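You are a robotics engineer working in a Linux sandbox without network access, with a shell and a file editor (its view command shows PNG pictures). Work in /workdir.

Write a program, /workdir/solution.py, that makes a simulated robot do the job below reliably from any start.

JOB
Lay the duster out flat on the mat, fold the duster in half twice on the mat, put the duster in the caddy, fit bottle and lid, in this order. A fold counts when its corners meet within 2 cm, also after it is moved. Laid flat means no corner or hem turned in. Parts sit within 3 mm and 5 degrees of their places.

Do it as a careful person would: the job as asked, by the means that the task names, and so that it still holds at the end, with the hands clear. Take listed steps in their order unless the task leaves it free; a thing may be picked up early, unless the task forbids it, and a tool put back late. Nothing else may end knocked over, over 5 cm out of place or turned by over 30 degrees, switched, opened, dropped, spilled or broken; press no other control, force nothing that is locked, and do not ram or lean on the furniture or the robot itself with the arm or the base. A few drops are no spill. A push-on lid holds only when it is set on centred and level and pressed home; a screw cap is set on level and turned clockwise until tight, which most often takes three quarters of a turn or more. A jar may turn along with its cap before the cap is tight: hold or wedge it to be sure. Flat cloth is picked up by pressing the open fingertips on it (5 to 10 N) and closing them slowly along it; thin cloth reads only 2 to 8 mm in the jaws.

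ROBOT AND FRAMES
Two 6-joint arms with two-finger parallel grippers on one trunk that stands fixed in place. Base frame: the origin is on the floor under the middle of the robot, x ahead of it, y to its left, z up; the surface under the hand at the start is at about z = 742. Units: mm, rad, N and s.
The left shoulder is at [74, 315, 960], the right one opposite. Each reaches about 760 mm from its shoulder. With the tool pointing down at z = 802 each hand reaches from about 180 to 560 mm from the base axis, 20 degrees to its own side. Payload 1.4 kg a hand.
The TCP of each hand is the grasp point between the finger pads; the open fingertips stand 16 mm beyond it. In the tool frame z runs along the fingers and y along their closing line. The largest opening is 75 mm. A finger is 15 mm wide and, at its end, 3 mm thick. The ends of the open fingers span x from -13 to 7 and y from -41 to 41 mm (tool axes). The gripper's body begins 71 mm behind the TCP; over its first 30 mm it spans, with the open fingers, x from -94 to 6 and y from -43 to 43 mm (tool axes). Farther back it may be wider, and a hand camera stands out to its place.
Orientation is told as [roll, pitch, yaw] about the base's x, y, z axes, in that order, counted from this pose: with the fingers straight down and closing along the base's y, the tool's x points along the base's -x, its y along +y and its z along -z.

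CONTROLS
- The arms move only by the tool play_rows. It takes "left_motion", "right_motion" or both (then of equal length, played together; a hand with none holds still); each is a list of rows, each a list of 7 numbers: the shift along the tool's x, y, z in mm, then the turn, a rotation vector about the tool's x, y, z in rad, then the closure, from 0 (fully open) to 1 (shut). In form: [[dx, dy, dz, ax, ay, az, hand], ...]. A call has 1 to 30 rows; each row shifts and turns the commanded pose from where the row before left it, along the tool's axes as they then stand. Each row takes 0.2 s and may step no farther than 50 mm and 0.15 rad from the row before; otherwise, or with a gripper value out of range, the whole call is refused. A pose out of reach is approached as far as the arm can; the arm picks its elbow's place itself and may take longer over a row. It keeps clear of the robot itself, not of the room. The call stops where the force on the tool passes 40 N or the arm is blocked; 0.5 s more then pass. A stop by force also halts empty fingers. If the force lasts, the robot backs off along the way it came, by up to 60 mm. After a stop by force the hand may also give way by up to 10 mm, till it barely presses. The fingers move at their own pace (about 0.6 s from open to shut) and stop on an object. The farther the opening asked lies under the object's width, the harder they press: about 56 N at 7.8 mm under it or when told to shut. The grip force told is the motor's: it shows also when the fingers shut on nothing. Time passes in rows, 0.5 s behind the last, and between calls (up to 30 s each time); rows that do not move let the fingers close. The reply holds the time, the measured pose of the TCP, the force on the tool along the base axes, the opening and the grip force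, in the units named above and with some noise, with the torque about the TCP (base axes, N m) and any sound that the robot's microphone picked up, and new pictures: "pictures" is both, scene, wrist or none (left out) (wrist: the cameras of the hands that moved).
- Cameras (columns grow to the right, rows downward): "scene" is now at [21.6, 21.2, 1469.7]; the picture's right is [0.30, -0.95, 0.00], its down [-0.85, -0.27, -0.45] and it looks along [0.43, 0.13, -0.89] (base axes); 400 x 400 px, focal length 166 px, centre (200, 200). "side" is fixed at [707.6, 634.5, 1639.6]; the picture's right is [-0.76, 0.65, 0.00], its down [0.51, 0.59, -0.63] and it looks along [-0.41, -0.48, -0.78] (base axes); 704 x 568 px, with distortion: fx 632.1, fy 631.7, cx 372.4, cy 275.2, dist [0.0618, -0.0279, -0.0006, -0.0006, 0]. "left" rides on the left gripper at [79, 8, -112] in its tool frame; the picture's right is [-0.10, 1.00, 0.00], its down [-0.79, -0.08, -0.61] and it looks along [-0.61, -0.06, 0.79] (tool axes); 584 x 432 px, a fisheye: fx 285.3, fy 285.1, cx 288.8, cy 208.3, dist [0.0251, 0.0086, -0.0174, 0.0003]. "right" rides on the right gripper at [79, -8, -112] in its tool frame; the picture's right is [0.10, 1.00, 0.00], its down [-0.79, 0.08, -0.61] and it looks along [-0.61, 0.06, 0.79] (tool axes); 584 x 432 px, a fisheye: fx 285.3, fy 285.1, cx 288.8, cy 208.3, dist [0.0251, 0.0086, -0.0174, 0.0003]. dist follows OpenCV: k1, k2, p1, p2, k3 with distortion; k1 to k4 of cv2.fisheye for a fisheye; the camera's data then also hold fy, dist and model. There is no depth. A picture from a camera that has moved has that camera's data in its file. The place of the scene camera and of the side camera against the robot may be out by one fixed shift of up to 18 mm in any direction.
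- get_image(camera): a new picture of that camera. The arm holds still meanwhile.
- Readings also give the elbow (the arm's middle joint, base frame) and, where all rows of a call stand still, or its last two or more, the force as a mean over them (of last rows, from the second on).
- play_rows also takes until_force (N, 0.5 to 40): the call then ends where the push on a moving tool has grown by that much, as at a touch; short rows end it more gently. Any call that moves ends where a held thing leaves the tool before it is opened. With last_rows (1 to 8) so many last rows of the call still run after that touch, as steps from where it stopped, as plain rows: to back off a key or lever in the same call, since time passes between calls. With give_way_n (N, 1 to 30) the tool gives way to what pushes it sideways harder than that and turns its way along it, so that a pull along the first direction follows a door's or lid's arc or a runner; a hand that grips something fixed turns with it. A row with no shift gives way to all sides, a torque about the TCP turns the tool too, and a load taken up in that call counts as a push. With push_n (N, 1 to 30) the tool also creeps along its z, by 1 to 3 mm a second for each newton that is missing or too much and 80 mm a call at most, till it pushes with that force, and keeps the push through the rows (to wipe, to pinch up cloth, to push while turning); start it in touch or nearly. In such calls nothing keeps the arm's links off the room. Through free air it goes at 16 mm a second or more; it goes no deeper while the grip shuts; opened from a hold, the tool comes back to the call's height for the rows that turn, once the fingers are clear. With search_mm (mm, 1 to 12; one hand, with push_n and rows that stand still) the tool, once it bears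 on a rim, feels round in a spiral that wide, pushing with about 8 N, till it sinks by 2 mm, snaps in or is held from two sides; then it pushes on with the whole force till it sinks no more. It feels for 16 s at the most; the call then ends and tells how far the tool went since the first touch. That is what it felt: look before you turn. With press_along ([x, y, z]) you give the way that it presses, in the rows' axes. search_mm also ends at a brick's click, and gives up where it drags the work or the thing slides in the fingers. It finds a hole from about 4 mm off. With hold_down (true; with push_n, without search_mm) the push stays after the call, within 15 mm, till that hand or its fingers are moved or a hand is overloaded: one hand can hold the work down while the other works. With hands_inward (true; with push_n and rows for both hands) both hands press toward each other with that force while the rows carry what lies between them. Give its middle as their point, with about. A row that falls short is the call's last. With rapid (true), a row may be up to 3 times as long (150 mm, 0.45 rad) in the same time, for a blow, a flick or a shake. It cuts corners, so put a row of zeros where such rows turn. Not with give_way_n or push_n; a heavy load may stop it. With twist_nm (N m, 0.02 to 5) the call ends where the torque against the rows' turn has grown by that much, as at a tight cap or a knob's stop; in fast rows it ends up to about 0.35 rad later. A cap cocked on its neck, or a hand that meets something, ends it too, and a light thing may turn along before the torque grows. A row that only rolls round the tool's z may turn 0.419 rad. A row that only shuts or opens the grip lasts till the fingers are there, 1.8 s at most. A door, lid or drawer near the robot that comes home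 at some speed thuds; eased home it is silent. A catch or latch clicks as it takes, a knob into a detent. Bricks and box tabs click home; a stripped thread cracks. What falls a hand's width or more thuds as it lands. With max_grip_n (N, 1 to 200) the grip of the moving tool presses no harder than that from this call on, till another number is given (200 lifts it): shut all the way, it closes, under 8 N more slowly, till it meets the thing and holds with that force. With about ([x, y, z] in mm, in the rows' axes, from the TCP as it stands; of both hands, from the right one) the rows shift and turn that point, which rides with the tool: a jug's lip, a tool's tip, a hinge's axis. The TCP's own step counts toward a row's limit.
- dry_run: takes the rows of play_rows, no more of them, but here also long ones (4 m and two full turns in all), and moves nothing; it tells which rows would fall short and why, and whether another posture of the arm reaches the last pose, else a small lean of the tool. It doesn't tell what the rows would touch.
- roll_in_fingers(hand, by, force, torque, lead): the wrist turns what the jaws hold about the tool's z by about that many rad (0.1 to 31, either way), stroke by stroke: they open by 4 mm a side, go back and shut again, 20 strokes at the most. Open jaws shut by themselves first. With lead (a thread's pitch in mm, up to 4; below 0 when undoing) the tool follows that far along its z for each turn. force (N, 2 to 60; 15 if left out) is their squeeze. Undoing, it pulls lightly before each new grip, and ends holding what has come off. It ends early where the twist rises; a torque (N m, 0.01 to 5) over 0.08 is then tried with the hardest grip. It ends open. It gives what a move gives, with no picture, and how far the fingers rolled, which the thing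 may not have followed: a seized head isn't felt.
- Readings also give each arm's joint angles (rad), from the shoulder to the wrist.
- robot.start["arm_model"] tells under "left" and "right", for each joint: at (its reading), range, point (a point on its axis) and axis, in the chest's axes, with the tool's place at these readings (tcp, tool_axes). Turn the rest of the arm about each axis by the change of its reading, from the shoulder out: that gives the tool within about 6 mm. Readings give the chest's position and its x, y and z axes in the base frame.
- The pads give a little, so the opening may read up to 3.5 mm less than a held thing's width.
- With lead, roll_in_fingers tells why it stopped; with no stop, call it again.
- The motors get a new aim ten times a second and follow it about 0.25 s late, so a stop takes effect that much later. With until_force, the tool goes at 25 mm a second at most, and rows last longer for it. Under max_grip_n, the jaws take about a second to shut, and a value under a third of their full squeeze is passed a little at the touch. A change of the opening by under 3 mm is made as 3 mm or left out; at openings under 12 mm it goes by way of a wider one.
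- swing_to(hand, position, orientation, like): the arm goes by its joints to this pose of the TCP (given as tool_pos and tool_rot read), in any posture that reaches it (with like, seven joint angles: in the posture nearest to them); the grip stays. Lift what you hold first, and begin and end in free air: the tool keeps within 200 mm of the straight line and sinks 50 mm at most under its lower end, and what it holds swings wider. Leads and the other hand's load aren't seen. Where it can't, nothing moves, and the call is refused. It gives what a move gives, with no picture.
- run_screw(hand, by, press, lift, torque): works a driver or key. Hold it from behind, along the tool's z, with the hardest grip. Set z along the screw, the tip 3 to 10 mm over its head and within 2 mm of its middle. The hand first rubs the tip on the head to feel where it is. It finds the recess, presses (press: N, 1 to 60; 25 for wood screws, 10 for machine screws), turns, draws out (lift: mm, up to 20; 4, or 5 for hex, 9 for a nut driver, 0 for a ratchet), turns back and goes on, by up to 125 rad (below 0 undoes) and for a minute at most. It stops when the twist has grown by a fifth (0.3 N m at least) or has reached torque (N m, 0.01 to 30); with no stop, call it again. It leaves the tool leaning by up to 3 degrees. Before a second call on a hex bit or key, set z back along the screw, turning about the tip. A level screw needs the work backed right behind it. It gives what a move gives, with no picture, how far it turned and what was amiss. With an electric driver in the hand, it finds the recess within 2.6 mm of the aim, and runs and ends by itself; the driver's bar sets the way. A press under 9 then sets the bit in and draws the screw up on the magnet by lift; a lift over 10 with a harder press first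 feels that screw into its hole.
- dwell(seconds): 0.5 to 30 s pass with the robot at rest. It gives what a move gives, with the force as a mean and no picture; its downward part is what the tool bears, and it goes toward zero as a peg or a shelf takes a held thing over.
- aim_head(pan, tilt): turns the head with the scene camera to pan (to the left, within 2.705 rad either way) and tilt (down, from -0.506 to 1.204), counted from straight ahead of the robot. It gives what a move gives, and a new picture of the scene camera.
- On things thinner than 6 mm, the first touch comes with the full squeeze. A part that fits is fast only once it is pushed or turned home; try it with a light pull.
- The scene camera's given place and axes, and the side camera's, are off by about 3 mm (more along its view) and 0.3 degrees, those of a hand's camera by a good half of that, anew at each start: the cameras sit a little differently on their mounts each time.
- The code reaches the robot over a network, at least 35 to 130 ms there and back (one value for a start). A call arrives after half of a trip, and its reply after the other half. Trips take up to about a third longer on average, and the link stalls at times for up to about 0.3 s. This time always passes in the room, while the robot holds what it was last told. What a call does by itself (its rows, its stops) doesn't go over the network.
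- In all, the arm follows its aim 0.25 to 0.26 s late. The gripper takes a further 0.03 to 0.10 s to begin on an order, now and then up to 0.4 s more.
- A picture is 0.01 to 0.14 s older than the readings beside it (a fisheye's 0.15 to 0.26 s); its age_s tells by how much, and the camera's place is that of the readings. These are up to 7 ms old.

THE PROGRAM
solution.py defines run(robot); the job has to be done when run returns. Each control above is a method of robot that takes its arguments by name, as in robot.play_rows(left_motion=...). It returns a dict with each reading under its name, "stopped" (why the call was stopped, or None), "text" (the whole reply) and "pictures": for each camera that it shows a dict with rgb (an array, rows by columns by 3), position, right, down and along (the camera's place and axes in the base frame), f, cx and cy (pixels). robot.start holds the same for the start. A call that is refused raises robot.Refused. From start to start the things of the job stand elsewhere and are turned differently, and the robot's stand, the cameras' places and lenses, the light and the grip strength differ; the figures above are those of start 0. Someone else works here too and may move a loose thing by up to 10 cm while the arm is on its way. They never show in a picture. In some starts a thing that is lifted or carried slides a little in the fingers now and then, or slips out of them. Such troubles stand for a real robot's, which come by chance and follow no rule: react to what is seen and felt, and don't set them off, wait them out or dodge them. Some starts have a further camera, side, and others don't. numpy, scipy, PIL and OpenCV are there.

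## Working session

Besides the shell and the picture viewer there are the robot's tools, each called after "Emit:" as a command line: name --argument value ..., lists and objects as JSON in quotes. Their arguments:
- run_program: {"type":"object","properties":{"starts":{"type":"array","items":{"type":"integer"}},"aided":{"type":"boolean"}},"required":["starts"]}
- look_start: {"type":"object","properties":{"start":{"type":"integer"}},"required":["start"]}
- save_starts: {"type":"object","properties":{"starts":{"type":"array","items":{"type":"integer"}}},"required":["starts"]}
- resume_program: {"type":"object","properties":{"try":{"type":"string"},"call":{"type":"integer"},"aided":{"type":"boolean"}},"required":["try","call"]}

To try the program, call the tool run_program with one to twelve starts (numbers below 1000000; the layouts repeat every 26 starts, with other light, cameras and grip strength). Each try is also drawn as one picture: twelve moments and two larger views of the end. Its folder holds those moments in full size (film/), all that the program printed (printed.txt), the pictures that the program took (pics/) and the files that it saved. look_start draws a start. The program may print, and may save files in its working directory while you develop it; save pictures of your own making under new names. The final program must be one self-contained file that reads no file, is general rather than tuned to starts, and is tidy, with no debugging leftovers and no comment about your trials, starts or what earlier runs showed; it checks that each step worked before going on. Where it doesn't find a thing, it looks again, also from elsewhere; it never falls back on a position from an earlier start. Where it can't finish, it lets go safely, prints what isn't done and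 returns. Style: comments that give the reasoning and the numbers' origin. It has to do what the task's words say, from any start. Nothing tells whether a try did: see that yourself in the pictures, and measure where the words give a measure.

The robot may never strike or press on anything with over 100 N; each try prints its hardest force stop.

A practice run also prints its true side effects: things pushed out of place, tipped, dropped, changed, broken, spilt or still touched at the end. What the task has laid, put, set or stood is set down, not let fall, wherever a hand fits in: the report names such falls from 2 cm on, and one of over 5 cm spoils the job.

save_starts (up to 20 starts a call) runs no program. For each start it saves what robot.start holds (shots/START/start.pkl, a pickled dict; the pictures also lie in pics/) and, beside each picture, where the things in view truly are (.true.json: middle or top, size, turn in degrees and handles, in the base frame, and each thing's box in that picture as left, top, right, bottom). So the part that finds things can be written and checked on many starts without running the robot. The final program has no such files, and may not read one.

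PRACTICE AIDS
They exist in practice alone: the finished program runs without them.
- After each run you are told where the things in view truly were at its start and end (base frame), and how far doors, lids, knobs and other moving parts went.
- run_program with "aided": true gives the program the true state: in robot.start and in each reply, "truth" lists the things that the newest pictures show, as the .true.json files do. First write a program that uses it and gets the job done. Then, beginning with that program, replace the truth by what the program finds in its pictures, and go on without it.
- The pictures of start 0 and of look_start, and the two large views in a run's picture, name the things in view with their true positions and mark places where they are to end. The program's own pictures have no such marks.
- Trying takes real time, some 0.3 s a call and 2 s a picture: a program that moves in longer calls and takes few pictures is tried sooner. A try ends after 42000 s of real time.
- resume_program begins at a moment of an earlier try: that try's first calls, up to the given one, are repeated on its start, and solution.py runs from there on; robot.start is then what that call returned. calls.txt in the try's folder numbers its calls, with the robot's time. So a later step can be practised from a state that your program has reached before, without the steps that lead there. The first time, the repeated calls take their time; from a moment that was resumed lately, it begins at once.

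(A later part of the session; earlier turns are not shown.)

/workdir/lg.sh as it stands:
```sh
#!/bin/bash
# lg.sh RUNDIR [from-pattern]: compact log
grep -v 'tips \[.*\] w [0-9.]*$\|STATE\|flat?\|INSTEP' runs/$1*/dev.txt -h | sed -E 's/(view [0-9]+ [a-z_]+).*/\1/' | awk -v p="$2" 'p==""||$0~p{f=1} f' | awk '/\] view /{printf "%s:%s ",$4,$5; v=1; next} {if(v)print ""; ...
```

```bash
cd /workdir && ls && wc -l src/* && cat build.sh && cat e15.py
```

```text
av.py
build.sh
caldata.pkl
cz.py
e1.py
e10.py
e11.py
e12.py
e13.py
e14.py
e15.py
e2.py
e3.py
e4.py
e5.py
e6.py
e7.py
e8.py
e9.py
ed.py
fk.py
hs.py
hv.py
hw.py
hx.py
kin.py
ld.py
lg.sh
lib.py
lr.sh
mock.py
mont.py
mot0.py
mres.py
old
pics
q
rr.py
runs
rv.py
shots
show_truth.py
sm.py
solution.py
src
start0
t1.py
t10.py
t11.py
t12.py
t13.py
t14.py
t15.py
t16.py
t17.py
t18.py
t19.py
t2.py
t20.py
t21.py
t22.py
t23.py
t24.py
t25.py
t26.py
t27.py
t28.py
t29.py
t3.py
t30.py
t31.py
t32.py
t33.py
t34.py
t35.py
t36.py
t37.py
t38.py
t39.py
t4.py
t40.py
t41.py
t42.py
t43.py
t44.py
t45.py
t46.py
t47.py
t48.py
t5.py
t6.py
t7.py
t8.py
t9.py
tr.py
v
vis.py
vw.py
vw2.py
   109 src/dev.py
   263 src/p01_geometry.py
   187 src/p02_camera.py
   451 src/p03_arm.py
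   125 src/p04_looking.py
   204 src/p05_parts_sight.py
   166 src/p06_cloth_sight.py
   248 src/p07_pinching.py
   372 src/p08_opening.py
   381 src/p09_folding.py
   404 src/p10_parts_work.py
    10 src/p11_main.py
  2920 total
#!/bin/bash
cd /workdir
cat src/p[0-9]*.py | grep -v '#DEV$' > lib.py
if [ "$1" = dev ]; then cat src/p[0-9]*.py src/dev.py $2 > solution.py; else cp lib.py solution.py; fi
python3 -c "import ast;ast.parse(open('solution.py').read());ast.parse(open('lib.py').read())"
def claim():
    for n in range(99):
        try: os.mkdir('/workdir/q/%d' % n); return n
        except FileExistsError: pass
def resumed(robot, path, span):
    rig = load_state(path, robot); rig.take(robot.start); DEV['rig'] = rig; DEV['t'] = robot.start['t']; DEV['limit'] = DEV['t']+span
    DEV['side'] = not os.getcwd().startswith('/tmp/mock'); return rig
def run(robot):
    robot = Spy(robot)
    try:
        rig = resumed(robot, '/workdir/runs/015_start50/state_1_147.pkl', 170)
        for h, a in rig.arms.items(): a.anchor(); a.closure = 1.; a.grip = None; rig.fall_into_step(h)
        n = claim(); DEV['lip'] = LIPS[n % 4]; say('VARIANT', n, DEV['lip']); DEV['once'] = 1
        stow_duster(rig); say('DONE duster')
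    except TimeUp: say('TIME UP')
if os.getcwd().startswith('/tmp/mock'):
    standing_corner = lambda view, guess, *a: guess
    _folded = folded
    def folded(d, way, folds):
        b = _folded(d, way, 1)
        if folds == 2: return Square((420, 20), heading(way), (72, 72))
        return Square((445, 100), heading(way), (72, 147))
    find_again = lambda *a: np.zeros(3)
```

```bash
cd /workdir && cat src/p09_folding.py
```

```text
# ----------------------------------------------------------------------------
# Folding the duster and putting it away
#
# The first fold is draped: the duster is pinched on its middle line and lifted,
# so that its halves hang against each other, and is then laid down trailing.
# The strip that this gives would hang in flutes, so its end is laid over instead.
# ----------------------------------------------------------------------------

FOLD_BITE = 44.0
HANG = DUSTER / 2 - FOLD_BITE / 2       # what hangs below the jaws


class Drape(TwoHands):
    """The way in which both hands lift the duster by a fold and lay it down around `centre`.

    They turn it by about `slant`, so that the strip points away from the robot: only so can both get
    at its far end. It is drawn toward the side of the hand at that end, which then keeps its hold."""

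    def __init__(self, rig, stances, centre, slant):
        super().__init__(stances)
        self.rig, self.centre, self.slant, self.far = rig, centre, slant, "left" if slant < 0 else "right"
        self.twist, self.way, across = wrap(slant + np.pi / 2 - self.line), -along(slant), along(slant + np.pi / 2)
        self.end = centre + (HANG - DUSTER / 4) * self.way
        self.strip = Square(centre, heading(self.way), (DUSTER / 4 - 2, DUSTER / 2))
        # The run is as long as the room allows; what it has beyond HANG drags the hems straight.
        for self.run in range(240, 150, -10):
            self.start = self.end - self.run * self.way
            hems = self.start + np.outer((1, -1), across) * (self.width / 2 + 20)
            if rig.floor.outside(hems).max() < 20 and hems[:, 0].min() > 235:
                break

    def held(self, middle, height, share=1.0, swing=0.0):
        return {hand: Stance(s.tips, s.yaw, self.stances[hand].pitch, self.stances[hand].roll).swung(-swing * self.way).eased(hand)
                for hand, s in self.over(middle, height, share * self.twist, self.width + 2).items()}

    def lifting(self):
        return [(self.held(self.middle, height, 0), 16) for height in (90, HANG + 40)]

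    def laying(self):
        return [(self.held(self.middle + share * (self.start - self.middle), HANG + 30, share), 24) for share in (0.33, 0.67, 1)] + \
            [(self.held(self.start + 70 * self.way, HANG - 20), 20), (self.held(self.end - 35 * self.way, 26, 1, 0.3), 20),
             (self.held(self.end, 13, 1, 0.3), 12)]

    def cost(self):
        """Of turning the hands against the cloth, leaning them, coming near things, and a short run."""
        cost = (240 - self.run) / 100
        for stances in (self.held(self.start, HANG + 30), self.held(self.end + 30 * self.way, 13)):
            leans = [stance.lean(hand) for hand, stance in stances.items()]
            if None in leans or min(body_gap(hand, inverse(hand, *s.leant(hand, lean))[0])
                                    for (hand, s), lean in zip(stances.items(), leans)) < 0:
                return np.inf
            cost += sum(leans) + max(-self.rig.stance_gap(stances), 0) / 10
            cost += sum(abs(wrap(s.yaw - self.stances[hand].yaw - self.twist)) for hand, s in stances.items())
        return cost

    def perform(self):
        rig = self.rig
        say('drape', self.centre, 'twist', self.twist, 'way', self.way * 100, 'run', self.run, 'width', self.width, 'cost', float(self.cost())) #DEV
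        rig.line(*self.lifting(), still=2)
        dev_look(rig, [], 'draped') #DEV
        if len(holding(rig)) < 2:
            raise Failed("the duster slipped out of the jaws")
        rig.line(*self.laying(), still=1)
        rig.settle(SIDE, tries=1)
        dev_look(rig, SIDE, 'laid') #DEV
        self.release(OTHER[self.far])

    def release(self, hand):
        """The ridge that was in the jaws still stands; the rear finger tips it over forward."""
        rig = self.rig
        rig.grip({hand: 26}, still=1)
        rig.line((rig.shifted([hand], at(42 * self.way, 0)), 10), (rig.shifted([hand], at(44 * self.way, 45)), 20))
        rig.arms[hand].grip = None


def folded(duster, way, folds):
    """The rectangle of a duster with so many neat folds, its first axis toward the last one; else None.

    The layers can't be told apart from above, but where two corners miss each other, the outline
    is longer by half as much, or no rectangle."""
    box = duster.rectangle(way)
    stray = box.outside(duster.border)
    excess = 2 * box.half - ((143, 293), (143, 143))[folds - 1]
    dev_fold(DEV['rig'], duster, box, stray) #DEV
    return box if excess.min() > -12 and excess.max() < DEV['excess'] and np.abs(stray).max() < DEV['stray'] else None


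def strain(rig, stances):
    """How awkward {hand: stance} is: leans and turned-back yaws in rad, and more where room is short."""
    cost, angles = 0.0, {}
    for hand, stance in stances.items():
        eased = stance.eased(hand)
        lean = eased.lean(hand)
        if lean is None:
            return np.inf
        angles[hand] = inverse(hand, *eased.leant(hand, lean))[0]
        room = rig.room_gap(hand, angles[hand])
        cost += lean + abs(eased.yaw - stance.yaw) + max(14 - room, 0) / 25 + max(-room, 0) / 3
    return cost + max(-rig.arms_gap(angles), 0) / 4


def easiest(rig, options):
    """Of options (cost, {hand: stance}), the one of least cost and strain, as (both together, its index)."""
    best = np.inf, 0
    for index in np.argsort([cost for cost, _ in options]):
        cost, stances = options[index]
        if cost >= best[0]:
            break
        best = min(best, (cost + strain(rig, stances), index))
    return best


def roll_grips(rig, hand, spot, V):
    """Grips across the roll of a fold."""
    grips = grips_at(rig, hand, spot, (V['bite'] / 2 - V['inner']) * spot.out, -spot.out, V['bite'], drawn=V['drawn'], layers=V['layers'])
    for grip in grips: grip.stance = grip.stance.moved(V['hover'] * UP); grip.step *= V['keep'] #DEV
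    return grips


def standing_corner(view, guess, hem, down):
    """Where a picture shows the corner of an upright piece of cloth near this guess; None if it doesn't.

    Its edges run about along `hem` and `down` from it. The depth is taken from their plane."""
    uv = view.project([guess, guess + 10 * hem, guess + 10 * down])
    out, radius = -unit(unit(uv[1] - uv[0]) + unit(uv[2] - uv[0])), view.focal[0] * 42 / norm(guess - view.p)
    pixels = np.vstack([np.argwhere(part)[:, ::-1] for part in blobs(view.yellow(), 300)] + [uv[:1] - radius * out])
    pixels = pixels[np.linalg.norm(pixels - uv[0], axis=1) < radius + 1]
    tip = pixels[np.argmax(pixels @ out)] + out
    ray, normal = view.rot @ view.rays(tip)[0], np.cross(hem, down)
    return view.p + ray * ((guess - view.p) @ normal) / (ray @ normal) if norm(tip - uv[0]) < radius - 3 else None


class Doubling:
    """The way in which the strip's far end is laid over onto its near end.

    A new pinch would take only the top layer. But the `first` hand still holds the closed edge, from
    which both layers hang alike, and lifts it over the diagonal. That stands both hems on edge,
    and the `second` hand takes them by their faces beside the open corner."""

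    ASTRIDE = 56.0                  # the second hand's opening
    ASIDE, DEEP = 28.0, 21.0        # its hold: from the corner, and over the hems
    ARC = [(-0.35, 0.68), (0.05, 0.85), (0.45, 0.68), (0.78, 0.36), (1, 0)]     # a little inside the taut circle

    def __init__(self, rig, strip):
        self.rig, self.first = rig, "left" if strip.axes[0][1] > 0 else "right"
        self.second, (self.width, self.length) = OTHER[self.first], 2 * strip.half
        self.across, self.way = strip.axes[0], -np.sign(strip.axes[1][0]) * strip.axes[1]
        self.origin = strip.centre - (self.length * self.way + self.width * self.across) / 2
        self.corner, self.end, self.hold = self.place(4, 4, 14), self.place(self.length, 0, 0), (self.ASIDE, self.DEEP)
        self.lifted = Stance(self.place(75, self.width - 73, 98), heading(-self.across - self.way), 0.6)
        # The hems slope when they are gripped. Unless that hand then comes upright, the open edge sags in a flute.
        leans = [lean for lean in product((0.45, 0.6, 0.75, 0.9), (0, 0.15, 0.3, 0.45), (0.4, 0.25, 0.1)) if sum(lean[:2]) > 0.7]
        cost, index = easiest(rig, [(np.abs(np.subtract(lean, (0.6, 0, 0.4))) @ (0.3, 2, 1), self.carried(lean, 1, 0)) for lean in leans])
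        self.lean, self.cost = leans[index], cost + self.astride(self.corner)[0]

    def place(self, onward, across, height):
        """Counted from the far end's open corner."""
        return at(self.origin + onward * self.way + across * self.across, MAT_Z + height)

    def for_second(self, options):
        cost, index = easiest(self.rig, [(cost, {self.first: self.lifted, self.second: stance}) for cost, stance in options])
        return cost, options[index][1]

    def watching(self):
        """The second hand looks at the face of the lifted end."""
        return self.for_second([(back / 200 + height / 100 - pitch, Stance(self.place(back, -back, height), heading(self.across - self.way), pitch))
                                for back, height, pitch in product((35, 55, 75), (62, 90), (0.55, 0.4, 0.25))])[1]

    def hem_from(self, corner):
        """The ways along the standing hems, and from them down into the cloth."""
        hem = unit(self.lifted.tips - corner)
        return hem, unit(hem[2] * hem - UP)

    def astride(self, corner):
        hem, down = self.hem_from(corner)
        tips, back = corner + self.ASIDE * hem + self.DEEP * down, np.sign(cross2(self.way, self.across))
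        return self.for_second([(0.6 * off + 0.85 - pitch, Stance(at(tips, max(tips[2], MAT_Z + 10)), heading(hem) + back * off, pitch))
                                for off, pitch in product((0, 0.15, 0.3, 0.45), (0.85, 0.7, 0.55, 0.4))])

    def carried(self, lean, onward, up):
        """Both hands at a point of the arc, which is told in radii from the new fold.

        The roll in the first hand's jaws ends up pointing the other way, so that hand makes half a
        turn, as far as it can. The hems take 6 mm to bend from the second one's down to the strip."""
        stances = {}
        for hand, (across, held), inward in zip((self.first, self.second), ((self.width - 17, 17), np.add(self.hold, (0, 6))),
                                                (-lean[0] * self.across, lean[1] * self.across)):
            radius = self.length / 2 - held
            tips = self.end[:2] + (onward * radius - self.length / 2) * self.way + across * self.across
            yaw = wrap(heading(inward) - bearing(hand, tips)) - (hand == self.first) * SIDE[hand] * onward * np.pi / 2
            stance = Stance(at(tips, MAT_Z + 18 + up * (radius - 12)), bearing(hand, tips) + np.clip(yaw, -1.85, 1.85))
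            stances[hand] = stance.swung(inward - (hand == self.second) * lean[2] * max(onward, 0) * self.way)
        return stances

    def take_hems(self):
        """The second hand finds the standing corner, and shuts on the hems beside it."""
        rig, arm = self.rig, self.rig.arms[self.second]
        rig.line(({self.second: self.watching()}, 25), still=3)
        corner = standing_corner(rig.look(self.second), self.corner, *self.hem_from(self.corner))
        dev_at(self, 'lifted', [], corner) #DEV
        if corner is None:
            return False
        (hem, down), (cost, stance) = self.hem_from(corner), self.astride(corner)
        if cost > 3:
            return False
        arm.grip, above = Grip(None, stance, self.ASTRIDE, np.zeros(2), cost), {self.second: stance.moved(-50 * down)}
        rig.line((above, 22), ({self.second: stance.moved(-24 * down)}, 14), ({self.second: stance}, 10), still=1)
        rig.settle([self.second])
        self.hold = (arm.tips() - corner) @ hem, (arm.tips() - corner) @ down
        dev_at(self, 'astride', [self.second], np.array(self.hold), stance.pitch) #DEV
        rig.rub({self.second: np.zeros(3)}, {self.second: 0.0}, 0, 5, still=2)
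        if arm.width > 1.5:     # two hems read 1.8 to 2.5 mm
            return True
        rig.grip({self.second: self.ASTRIDE})
        rig.line((above, 14))
        arm.grip = None
        return False

    def perform(self):
        rig = self.rig
        say('doubling', self.first, 'cost', float(self.cost), 'lean', self.lean, 'origin', self.origin, 'way', self.way * 100) #DEV
        rig.arms[self.second].closure = 1 - self.ASTRIDE / OPENING
        rig.swing({self.second: self.watching()})
        dev_at(self, 'before', []) #DEV
        low = rig.arms[self.first].stance
        half_way = {self.first: Stance(self.place(45, self.width - 48, 58), heading(-self.across - 2 * self.way), 0.45)}
        rig.line((half_way, 14), ({self.first: self.lifted}, 14), still=1)
        rig.settle([self.first], tries=2)
        if not any(self.first in holding(rig) and self.take_hems() for _ in range(2)):
            rig.line(({self.second: self.watching()}, 25))
            rig.line((half_way, 14), ({self.first: low}, 12))
            let_go(rig, [self.first], 10)
            raise Failed("the hand got no hold on both hems")
        legs = [(self.carried(self.lean, *point), 15) for point in self.ARC]
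        rig.line(*legs[:2], still=3)
        if len(holding(rig)) < 2:
            raise Failed("the duster slipped out of the jaws")
        # The pinch has shifted the strip a little, so its near corner is looked for anew.
        corners = [c.tip for c in Sighting(rig.look(self.second), self.end, 80).corners
                   if c.out @ unit(self.way - self.across) > 0.75 and norm(c.tip - self.end) < 45]
        self.end = min(corners, key=lambda tip: norm(tip - self.end), default=self.end)
        dev_at(self, 'top', [], len(corners), self.end) #DEV
        rig.line(*[(self.carried(self.lean, *point), step) for point, step in zip(self.ARC[2:], (15, 12, 8))], still=1)
        rig.settle(SIDE, tries=2)
        dev_at(self, 'laid', [self.second]) #DEV
        # What stood in the jaws springs forward and flat as they make way.
        rig.grip(dict.fromkeys(SIDE, 26), still=1)
        rig.line((rig.shifted(SIDE, at(DEV['rake'][0] * self.way, DEV['rake'][1])), 8), (rig.shifted(SIDE, at(24 * self.way, 90)), 25))
        for arm in rig.arms.values():
            arm.grip = None


def plan_folds(rig, box):
    """Grips on the middles of the side hems, and the drape from there that leaves the second fold easy."""
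    choices, plans, best = [], [], (np.inf, None, None)
    for hand, side in SIDE.items():
        spot = Spot(box.place((0, side * box.half[1])), side * box.axes[1])
        grips = grips_at(rig, hand, spot, -15 * spot.out, box.axes[0], FOLD_BITE)
        choices.append({grip.stance.yaw > 0: grip for grip in grips[::-1]}.values())   # the best that faces each way
    for slant in rig.floor.yaw + np.array([-1.27, -1.12, -0.97, -0.82, 0.82, 0.97, 1.12, 1.27]):
        extent = DUSTER / 2 * np.abs(left_of(along(slant))) + DUSTER / 4 * np.abs(along(slant))
        for centre in {tuple(rig.floor.nearest(wish, extent + 10).round()) for wish in product((425, 455), (-50, 0, 50, 110))}:
            for left, right in product(*choices):
                drape = Drape(rig, {"left": left.stance, "right": right.stance}, np.array(centre), slant)
                if np.cos(drape.stances[drape.far].yaw + drape.twist) > 0:  # else that hand could not turn on
                    plans.append((left.cost + right.cost + drape.cost(), {"left": left, "right": right}, drape))
    for cost, grips, drape in sorted(plans, key=lambda plan: plan[0]):
        if cost + 1.0 < best[0]:    # no second fold comes cheaper than that
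            best = min(best, (cost + 1.3 * Doubling(rig, drape.strip).cost, grips, drape), key=lambda b: b[0])
    if best[1] is None:
        raise Failed("the duster's hems are out of reach")
    say('plan', float(best[0]), [(h, g.stance.tips, round(g.stance.yaw, 2), round(g.stance.pitch, 1)) for h, g in best[1].items()]) #DEV
    return best[1:]


def fold_twice(rig, duster):
    """Both hands fold the flat duster; gives the packet as it should now lie."""
    grips, plan = plan_folds(rig, duster.rectangle(rig.floor.axes[0]))
    if len(pinch(rig, grips)) < 2:
        raise Failed("the hands got no hold on the duster's hems")
    drape = Drape(rig, {hand: arm.stance for hand, arm in rig.arms.items()}, plan.centre, plan.slant)
    drape.perform()
    views = look_at(rig, [OTHER[drape.far]], spread_over(drape.strip, MAT_Z), 320) + [rig.look(drape.far)]
    duster = Duster(views, drape.centre)
    duster.border = duster.border[np.linalg.norm(duster.border - rig.arms[drape.far].tips()[:2], axis=1) > 55]
    strip = folded(duster, drape.way, 1)
    save_state(rig, '1_%d' % DEV['calls']) #DEV
    if strip is None or drape.far not in holding(rig):
        drape.release(drape.far)
        raise Failed("the first fold is not neat")
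    doubling = Doubling(rig, strip)
    doubling.perform()
    return Square(doubling.place(0.75 * doubling.length, doubling.width / 2, 0), heading(-doubling.way), DUSTER / 4)


def put_away(rig, packet):
    """Takes the folded duster by the roll of its last fold, and trails it round and over the caddy's rim.

    Hanging free it would droop and lose its shape, so its tail stays down all the way."""
    park(rig, ["left"])
    locate_caddy(rig)
    hand, caddy, out = "right", rig.caddy, packet.axes[0]
    way = min([*caddy.axes, *-caddy.axes], key=lambda axis: axis[1])
    twist = wrap(heading(way) - heading(out))
    V = DEV['lip']
    spot = Spot(packet.place((packet.half[0], 0)), out, raised=True)
    grip = min(roll_grips(rig, hand, spot, V), key=lambda g: g.cost + 2 * max(abs(wrap(g.stance.yaw + twist)) - 1.6, 0), default=None)
    if grip is None or not pinch(rig, {hand: grip}, V['force'], lift=16):
        raise Failed("the hand got no hold on the folded duster")
    dev_packet(rig, packet, 'held', [hand]) #DEV
    # Pulled sideways by its edge, a square turns about a point 120 mm behind that.
    stance = rig.arms[hand].stance
    pivot = stance.tips[:2] - 120 * out
    ahead = np.clip(cross2(caddy.centre - pivot, way) / cross2(out, way), 0, 140) if abs(twist) > 0.3 else 0
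    path = [(pivot + min(1.5 * share, 1) * ahead * out + 120 * along(heading(out) + share**1.5 * twist), share**1.5 * twist)
            for share in np.linspace(0.1, 1, 10)]
    turned = (path[-1][0] - caddy.centre) @ way + RIM_HALF
    aside = path[-1][0] - caddy.centre - (turned - RIM_HALF) * way
    path += [(caddy.centre + (past - RIM_HALF) * way + aside * ramp(past, 40, min(turned, 0)), twist)
             for past in np.linspace(turned, 164, 14)[1:]]
    legs = []
    for place, turn_so_far in path:
        past = (place - caddy.centre) @ way + RIM_HALF
        foremost = past + DUSTER / 4 * abs(np.sin(twist - turn_so_far))
        z = min(np.interp(foremost, (-130, -40), (772, DEV['high'])), np.interp(past, (45, 100, 130, 164), (DEV['high'], 782, 764, 758)))
        legs.append(({hand: Stance(at(place, z), wrist_yaw(hand, place, stance.yaw + turn_so_far))}, 14))
    for part, label in ((legs[:10], 'turned'), (legs[10:15], 'carried'), (legs[15:19], 'carried'), (legs[19:], 'inside')): #DEV
        rig.line(*part, still=1); dev_packet(rig, packet, label, [hand] * (label == 'inside')) #DEV
    if hand not in holding(rig):
        raise Failed("the duster slipped out of the jaws")
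    rig.rub({hand: at(-10 * way, 3)}, {hand: 26}, 0, 3)
    rise(rig, [hand])
    return way


def lies_in_caddy(rig, way):
    """Still folded, and wholly below and within the rim, so that the lid will fit."""
    view = look_at(rig, ["right"], spread_over(rig.caddy, 770), 330)[0]
    duster = Duster([view], rig.caddy.centre, 200)
    at_rim = view.on_plane(view.project(np.c_[duster.border, np.full(len(duster.border), CLOTH_Z)]), RIM_Z)
    say('in caddy', float(rig.caddy.outside(at_rim).max())) #DEV
    return folded(duster, way, 2) is not None and rig.caddy.outside(at_rim).max() < 2


def stow_duster(rig):
    """Opens, folds and stows the duster. Each step starts from a new look, and a fold that is not neat is undone."""
    opener, work = Opener(rig), work_square(rig)
    packet, strayed = None, False
    packet = DEV.pop('resume', None) #DEV
    for _ in range(70):
        try:
            expected, packet = packet, None
            square = Square(expected.centre, expected.yaw, 100) if expected else Square(work.centre, work.yaw, work.half + 30)
            duster = None if strayed else survey(rig, SIDE, square, 320 if expected else 420)
            if duster is None or rig.mat.outside(duster.centre) > 0:
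                strayed = False
                fetch(rig)
                continue
            packet = expected and folded(duster, expected.axes[0], 2)
            if not packet: dev_round(rig, duster) #DEV
            if expected and not packet and DEV.get('once'): raise TimeUp() #DEV
            if packet or opener.is_done(duster): save_state(rig, '%d_%d' % (2 * bool(packet), DEV['calls'])) #DEV
            if packet:
                way = put_away(rig, packet)
                if lies_in_caddy(rig, way):
                    return
                if DEV.get('once'): raise TimeUp() #DEV
                packet, strayed = None, True
            elif opener.is_done(duster):
                opener = Opener(rig)
                packet = fold_twice(rig, duster)
            else:
                opener.step(duster)
        except Failed as failure:
            print("while handling the duster:", failure)
            say('FAILED', failure) #DEV
            if DEV.get('once'): raise TimeUp() #DEV
            retreat(rig)
    raise Failed("the duster is not folded and in the caddy")
```

```bash
cd /workdir && cat src/dev.py src/p11_main.py && ./lg.sh 034 2>/dev/null | cut -c1-420 | tail -40
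```

```text
# ---- development only ----
import pickle, os, time
DEV = dict(views=[], truth=None, t=0, calls=0, log=[], rig=None)
def say(*a):
    s = ' '.join(np.array2string(np.asarray(x), precision=1, suppress_small=True) if isinstance(x, np.ndarray) else ('%.2f' % x if isinstance(x, float) else str(x)) for x in a)
    with open('dev.txt', 'a') as f: f.write('[%d %.0fs] %s\n' % (DEV['calls'], DEV['t'], s))
class TimeUp(BaseException): pass
class Spy:
    def __init__(s, robot): s.r = robot; s.start = robot.start; s.Refused = robot.Refused; DEV['truth'] = robot.start.get('truth')
    def __getattr__(s, n):
        f = getattr(s.r, n)
        def g(**k):
            if DEV['t'] > DEV.get('limit', 1e9): raise TimeUp()
            r = f(**k); DEV['calls'] += 1; DEV['t'] = r.get('t', DEV['t'])
            if r.get('truth'):
                old = {t['name'] + ('T' if 'top' in t else ''): t for t in DEV['truth'] or []}
                old.update({t['name'] + ('T' if 'top' in t else ''): t for t in r['truth']}); DEV['truth'] = list(old.values())
            if r.get('stopped'): say('STOPPED', r['stopped'], '|', r.get('text','')[:0])
            if 'sound' in r.get('text', '') or 'heard' in r.get('text', ''): say('SOUND', [l for l in r['text'].split('\n') if 'sound' in l or 'heard' in l])
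            return r
        return g
def truth(name, top=False):
    for t in DEV['truth'] or []:
        if t['name'] == name and ('top' in t) == top: return t
def keep(view, label=''):
    d = {k: (np.packbits(v) if k == 'covered' else v) for k, v in view.__dict__.items() if k not in ('smooth', 'share', 'rgb')}
    os.makedirs('views', exist_ok=True); n = len(DEV['views']); DEV['views'].append(0)
    cv2.imwrite('views/%03d.png' % n, view.rgb[:, :, ::-1])
    pickle.dump((d, label, DEV['truth'], DEV['calls'], DEV['rig'] and DEV['rig'].mat and DEV['rig'].mat.__dict__), open('views/%03d.pkl' % n, 'wb'))
    du = truth('duster')
    say('view', n, label, getattr(view, 'hand', ''), getattr(view, 'support', ''), *([view.surprise * [1, 1, 1, 57, 57, 57]] if hasattr(view, 'surprise') else []), *([np.array(du['own_corners']).astype(int).tolist(), du['lies_open']] if du else []))
    return view
_look = Rig.look
def _look2(self, hand, *a, **k):
    DEV['rig'] = self
    import sys
    v=_look(self, hand, *a, **k); v.hand=hand; v.width=self.arms[hand].width
    return keep(v, sys._getframe(1).f_code.co_name.replace('<listcomp>','look_at'))
Rig.look = _look2
def side_view(rig, label='side'):
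    if 'side' in rig.robot.start['pictures'] or DEV.get('side'): return keep(View(rig.robot.get_image(camera='side')['pictures']['side']), label)
def _flat(o):
    if isinstance(o, Spy): return None
    if type(o).__name__ in globals() and hasattr(o, '__dict__'): return ('__obj__', type(o).__name__, _flat(o.__dict__))
    if isinstance(o, dict): return {k: _flat(v) for k, v in o.items()}
    if isinstance(o, (list, tuple)): return type(o)(_flat(v) for v in o)
    return o
def _unflat(o):
    if isinstance(o, tuple) and len(o) == 3 and isinstance(o[0], str) and o[0] == '__obj__':
        x = object.__new__(globals()[o[1]]); x.__dict__.update(_unflat(o[2])); return x
    if isinstance(o, dict): return {k: _unflat(v) for k, v in o.items()}
    if isinstance(o, (list, tuple)): return type(o)(_unflat(v) for v in o)
    return o
def save_state(obj, name):
    pickle.dump((_flat(obj), DEV['truth']), open('state_%s.pkl' % name, 'wb')); say('STATE', name)
def load_state(path, robot):
    obj, DEV['truth'] = pickle.load(open(path, 'rb')); obj = _unflat(obj); getattr(obj, 'rig', obj).robot = robot; return obj
try: DEV['var']=int(os.getcwd().split('start')[-1].split('_')[0])
except Exception: DEV['var']=0
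def offset(rig):
    return at(rig.mat.centre-np.array(truth('mat',True)['top'][:2]),0)
def own(rig):
    return np.array(truth('duster')['own_corners'])+offset(rig)
def dev_pinch(rig,grips,shifts):
    for h,g in grips.items():
        c=g.spot or Spot(g.stance.tips,None); d=np.linalg.norm(own(rig)[:,:2]-c.tip[:2]-shifts[h][:2],axis=1) if truth('duster') else np.zeros(1)
        say('PINCH',h,type(c).__name__,c.tip,'q',float(getattr(c,'quality',0)),'angle',float(getattr(c,'angle',0)),'own',int(d.argmin()),float(d.min()),'bite',g.bite,'draw',g.draw,'cost',float(g.cost),'yaw',int(np.degrees(wrap(g.stance.yaw))),'pitch',g.stance.pitch,'shift',shifts[h],'err',rig.arms[h].tips()-g.stance.tips-shifts[h],'F',rig.arms[h].force)
def dev_look(rig,hands,label):
    if not DEV.get('looks',1): return
    for h in hands:
        v=View(rig.robot.get_image(camera=h)['pictures'][h]); a=rig.arms[h]; a.calibration.correct(v,a.read,a.q,a.lag(),None); v.hand=h; v.width=a.width
        keep(v,label); say('  tips',h,a.tips(),'w',a.width)
    if label in ('hang','draped','carried','inside','tent','shaken','unshaken') and not side_view(rig,label+'_side'):
        keep(View(rig.robot.get_image(camera='scene')['pictures']['scene']),label+'_scene')
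def gaps(rig):
    c=own(rig); return np.array([np.linalg.norm(c[i]-c[j]) for i,j in ((0,1),(1,2),(2,3),(3,0),(0,2),(1,3))])
def dev_fold(rig,duster,box,stray):
    if 'plan' in DEV and box.half.max()<110 and rig.mat.outside(box.centre)<0: dev_at(DEV['plan'],'after',[])
    say('FOLD size',2*box.half,'at',box.centre,'yaw',box.yaw,'stray',float(stray.min()),float(stray.max()),'spread',duster.spread,*(['gaps',gaps(rig),'top',truth('duster')['top_z'],'open',truth('duster')['lies_open']] if truth('duster') else []))
def dev_part(rig,hand,part):
    rig.look(hand,learn=False); dev_parts(rig)
def dev_parts(rig):
    if truth('caddy'):
        c=Square(truth('caddy',True)['top'],np.radians(truth('caddy',True)['yaw']+90),0)
        say('  TRUE', *[x for n in ('polish bottle','caddy lid') for x in (n,c.local(truth(n)['centre']),truth(n)['foot_top_z'],truth(n)['yaw'],truth(n)['tilt'])],'caddy',truth('caddy')['centre'],truth('caddy')['yaw'])
def dev_round(rig,duster):
    n=DEV['round']=DEV.get('round',-1)+1
    du=truth('duster')
    say('ROUND',n,'spread',duster.spread,*(['true',du['lies_open'],'top',du['top_z'],'gaps',gaps(rig)] if du else []),'unseen',duster.unseen,[round(float(c.quality),2) for c in duster.corners[:4]])

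def dev_at(p,label,hands,*more):
    rig=p.rig; dev_look(rig,hands,'near')
    if label in ('lifted','top','laid') and DEV.get('looks',1): side_view(rig,label+'_side')
    if not truth('duster'): return
    loc=lambda c: np.c_[(c[...,:2]-p.origin)@p.way,(c[...,:2]-p.origin)@p.across,c[...,2]-MAT_Z].round().astype(int).tolist()
    if label=='before': DEV['ids']=np.argsort(own(rig)[:,:2]@p.way); DEV['plan']=p
    ids=DEV['ids']; a,b=rig.arms[p.first],rig.arms[p.second]
    say('AT',label,'moving',ids[:2].tolist(),loc(own(rig)[ids[:2]]),'static',loc(own(rig)[ids[2:]]),'A',loc(a.tips()[None]),'B',loc(b.tips()[None]),'w',a.width,b.width,*[loc(m[None]) if np.shape(m)==(3,) else m for m in more])
def dev_packet(rig,box,label,hands):
    dev_look(rig,hands,'near')
    if DEV.get('looks',1): side_view(rig,label+'_side') or hands or dev_look(rig,['right'],'near')
    if truth('duster'): c=own(rig); say('PK',label,(c-at(c.mean(0),MAT_Z)).round().astype(int).tolist(),'at',c.mean(0)[:2],'max',gaps(rig).max(),'tips',rig.arms['right'].tips(),'w',rig.arms['right'].width)
LIPS=[dict(bite=56,inner=46,drawn=1,layers=4,hover=0,keep=1,force=6),dict(bite=38,inner=28,drawn=1,layers=4,hover=0,keep=1,force=5),dict(bite=72,inner=62,drawn=1,layers=4,hover=0,keep=0,force=6),dict(bite=54,inner=40,drawn=0,layers=3,hover=2,keep=0,force=0)]
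DEV.update(excess=20,stray=20,rake=(28,8),lip=LIPS[0],high=832)

LIP1=[dict(bite=38,inner=25,drawn=1,layers=2,hover=0,keep=0,force=3),dict(bite=32,inner=18,drawn=1,layers=2,hover=0,keep=0,force=3),dict(bite=40,inner=26,drawn=0,layers=0,hover=4,keep=0,force=0),dict(bite=44,inner=32,drawn=1,layers=2,hover=1,keep=0,force=0)]
DEV['lip1']=LIP1[0]


def run(robot):
    rig = Rig(robot)
    calibrate(rig)
    take_stock(rig)
    stow_duster(rig)
    for part in (Bottle, Lid):
        fit_part(rig, part)
    park(rig, SIDE)
[14 295s] lifted [2.1, 2.4]
[14 295s] drape [442.  50.] twist -1.28 way [-29.8  95.5] run 240 width 264.89 cost 0.97
4:draped_side 5:laid 
[20 307s]   tips left [549.  140.5 751.1] w 2.10
6:laid 
[21 307s]   tips right [301.6  62.7 755.5] w 2.40
7:look_at 8:fold_twice 
[26 316s] FOLD size [148.9 297. ] at [446.8  44. ] yaw 1.87 stray -9.32 2.41 spread 0.50 gaps [298.6   5.  298.8   3.2 299.8 297.6] top 763.00 open 0.50
[26 316s] doubling left cost 0.97 lean (0.75, 0, 0.4) origin [610.6  16.7] way [-95.5 -29.5]
[27 321s] AT before moving [0, 3] [[-1, 5, 2], [0, 5, 5]] static [[297, 4, 1], [298, 0, 4]] A [[22, 136, 9]] B [[38, -37, 65]] w 2.10 55.60
9:take_hems 10:lifted_side 
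[33 329s] AT lifted moving [0, 3] [[1, 4, 12], [5, 6, 17]] static [[297, 4, 1], [298, 0, 4]] A [[75, 75, 98]] B [[34, -37, 66]] w 2.10 55.60 [[3, 3, 15]]
11:near 
[38 337s]   tips right [577.5  40.8 767.5] w 55.60
[38 337s] AT astride moving [0, 3] [[2, 23, 4], [7, 23, 8]] static [[296, 4, 1], [297, 0, 4]] A [[74, 74, 100]] B [[24, 33, 25]] w 2.10 55.60 [34.3 14.7] 0.85
12:perform 13:top_side 
[42 344s] AT top moving [0, 3] [[110, 66, 14], [150, 9, 110]] static [[295, 2, 1], [295, -1, 4]] A [[157, 133, 117]] B [[155, 32, 109]] w 2.10 1.40 1 [[295, 2, 2]]
14:near 
[46 352s]   tips right [338.4 -29.4 760.4] w 1.40
15:laid_side 
[47 352s] AT laid moving [0, 3] [[257, 15, 16], [265, 13, 19]] static [[295, 2, 1], [295, -1, 4]] A [[278, 134, 18]] B [[274, 36, 18]] w 2.10 1.40
16:look_at 17:look_at 
[52 366s] AT after moving [0, 3] [[269, 17, 19], [288, 14, 9]] static [[294, 3, 1], [296, 2, 5]] A [[244, 205, 147]] B [[180, 44, 172]] w 0.00 0.00
[52 366s] FOLD size [147.2 149.2] at [367.1  28. ] yaw 0.39 stray -3.39 1.27 spread 0.26 gaps [34.1  4.6 15.1 21.7 34.1 14.7] top 784.00 open 0.27
18:look_at 19:pinch 
[61 384s] PINCH right Spot [435.   56.2 744. ] q 0.00 angle 0.00 own 0 134.02 bite 56 draw 28.00 cost 0.08 yaw 112 pitch 0.10 shift [0. 0. 0.] err [ 0.7 -3.1 -2.7] F [-6.7 -7.8  8.2]
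[63 387s] lifted [3.8]
20:near 
[64 387s]   tips right [391.7  42.2 758.1] w 3.80
21:held_side 22:turned_side 23:carried_side 24:carried_side 25:near 
[74 404s]   tips right [ 443.9 -363.7  759.7] w 3.50
26:inside_side 27:look_at 
[79 411s] in caddy -5.67
[79 411s] FOLD size [143.1 159. ] at [ 434.5 -317.5] yaw -1.40 stray -8.49 3.12 spread 0.26 gaps [21.2 14.2 18.2 15.4 12.6 14.4] top 782.00 open 0.25
[79 411s] DONE duster
[65 387s] PK held [[13, 14, 14], [-5, -8, 1], [-4, -9, 5], [-4, 4, 6]] at [332.5 -64.8] max 31.26 tips [391.7  42.2 758.1] w 3.80
[68 396s] PK turned [[11, -10, 9], [-6, 4, 1], [-10, 4, 4], [4, 2, 5]] at [331.2  13.9] max 25.73 tips [407.9 -72.6 766.2] w 3.50
[70 399s] PK carried [[13, -7, 13], [-7, 5, 1], [-10, -1, 5], [4, 3, 5]] at [ 340.5 -134.1] max 26.23 tips [ 430.8 -183.2  825.4] w 3.50
[72 401s] PK carried [[3, -12, 63], [-4, 6, 37], [-8, 0, 54], [8, 6, 54]] at [ 354.2 -179.6] max 31.84 tips [ 441.  -273.9  804.8] w 3.50
[75 404s] PK inside [[6, -9, 12], [-6, 7, 3], [-6, -4, 12], [8, 6, 7]] at [ 352.  -268.1] max 21.93 tips [ 443.9 -363.7  759.7] w 3.50
```

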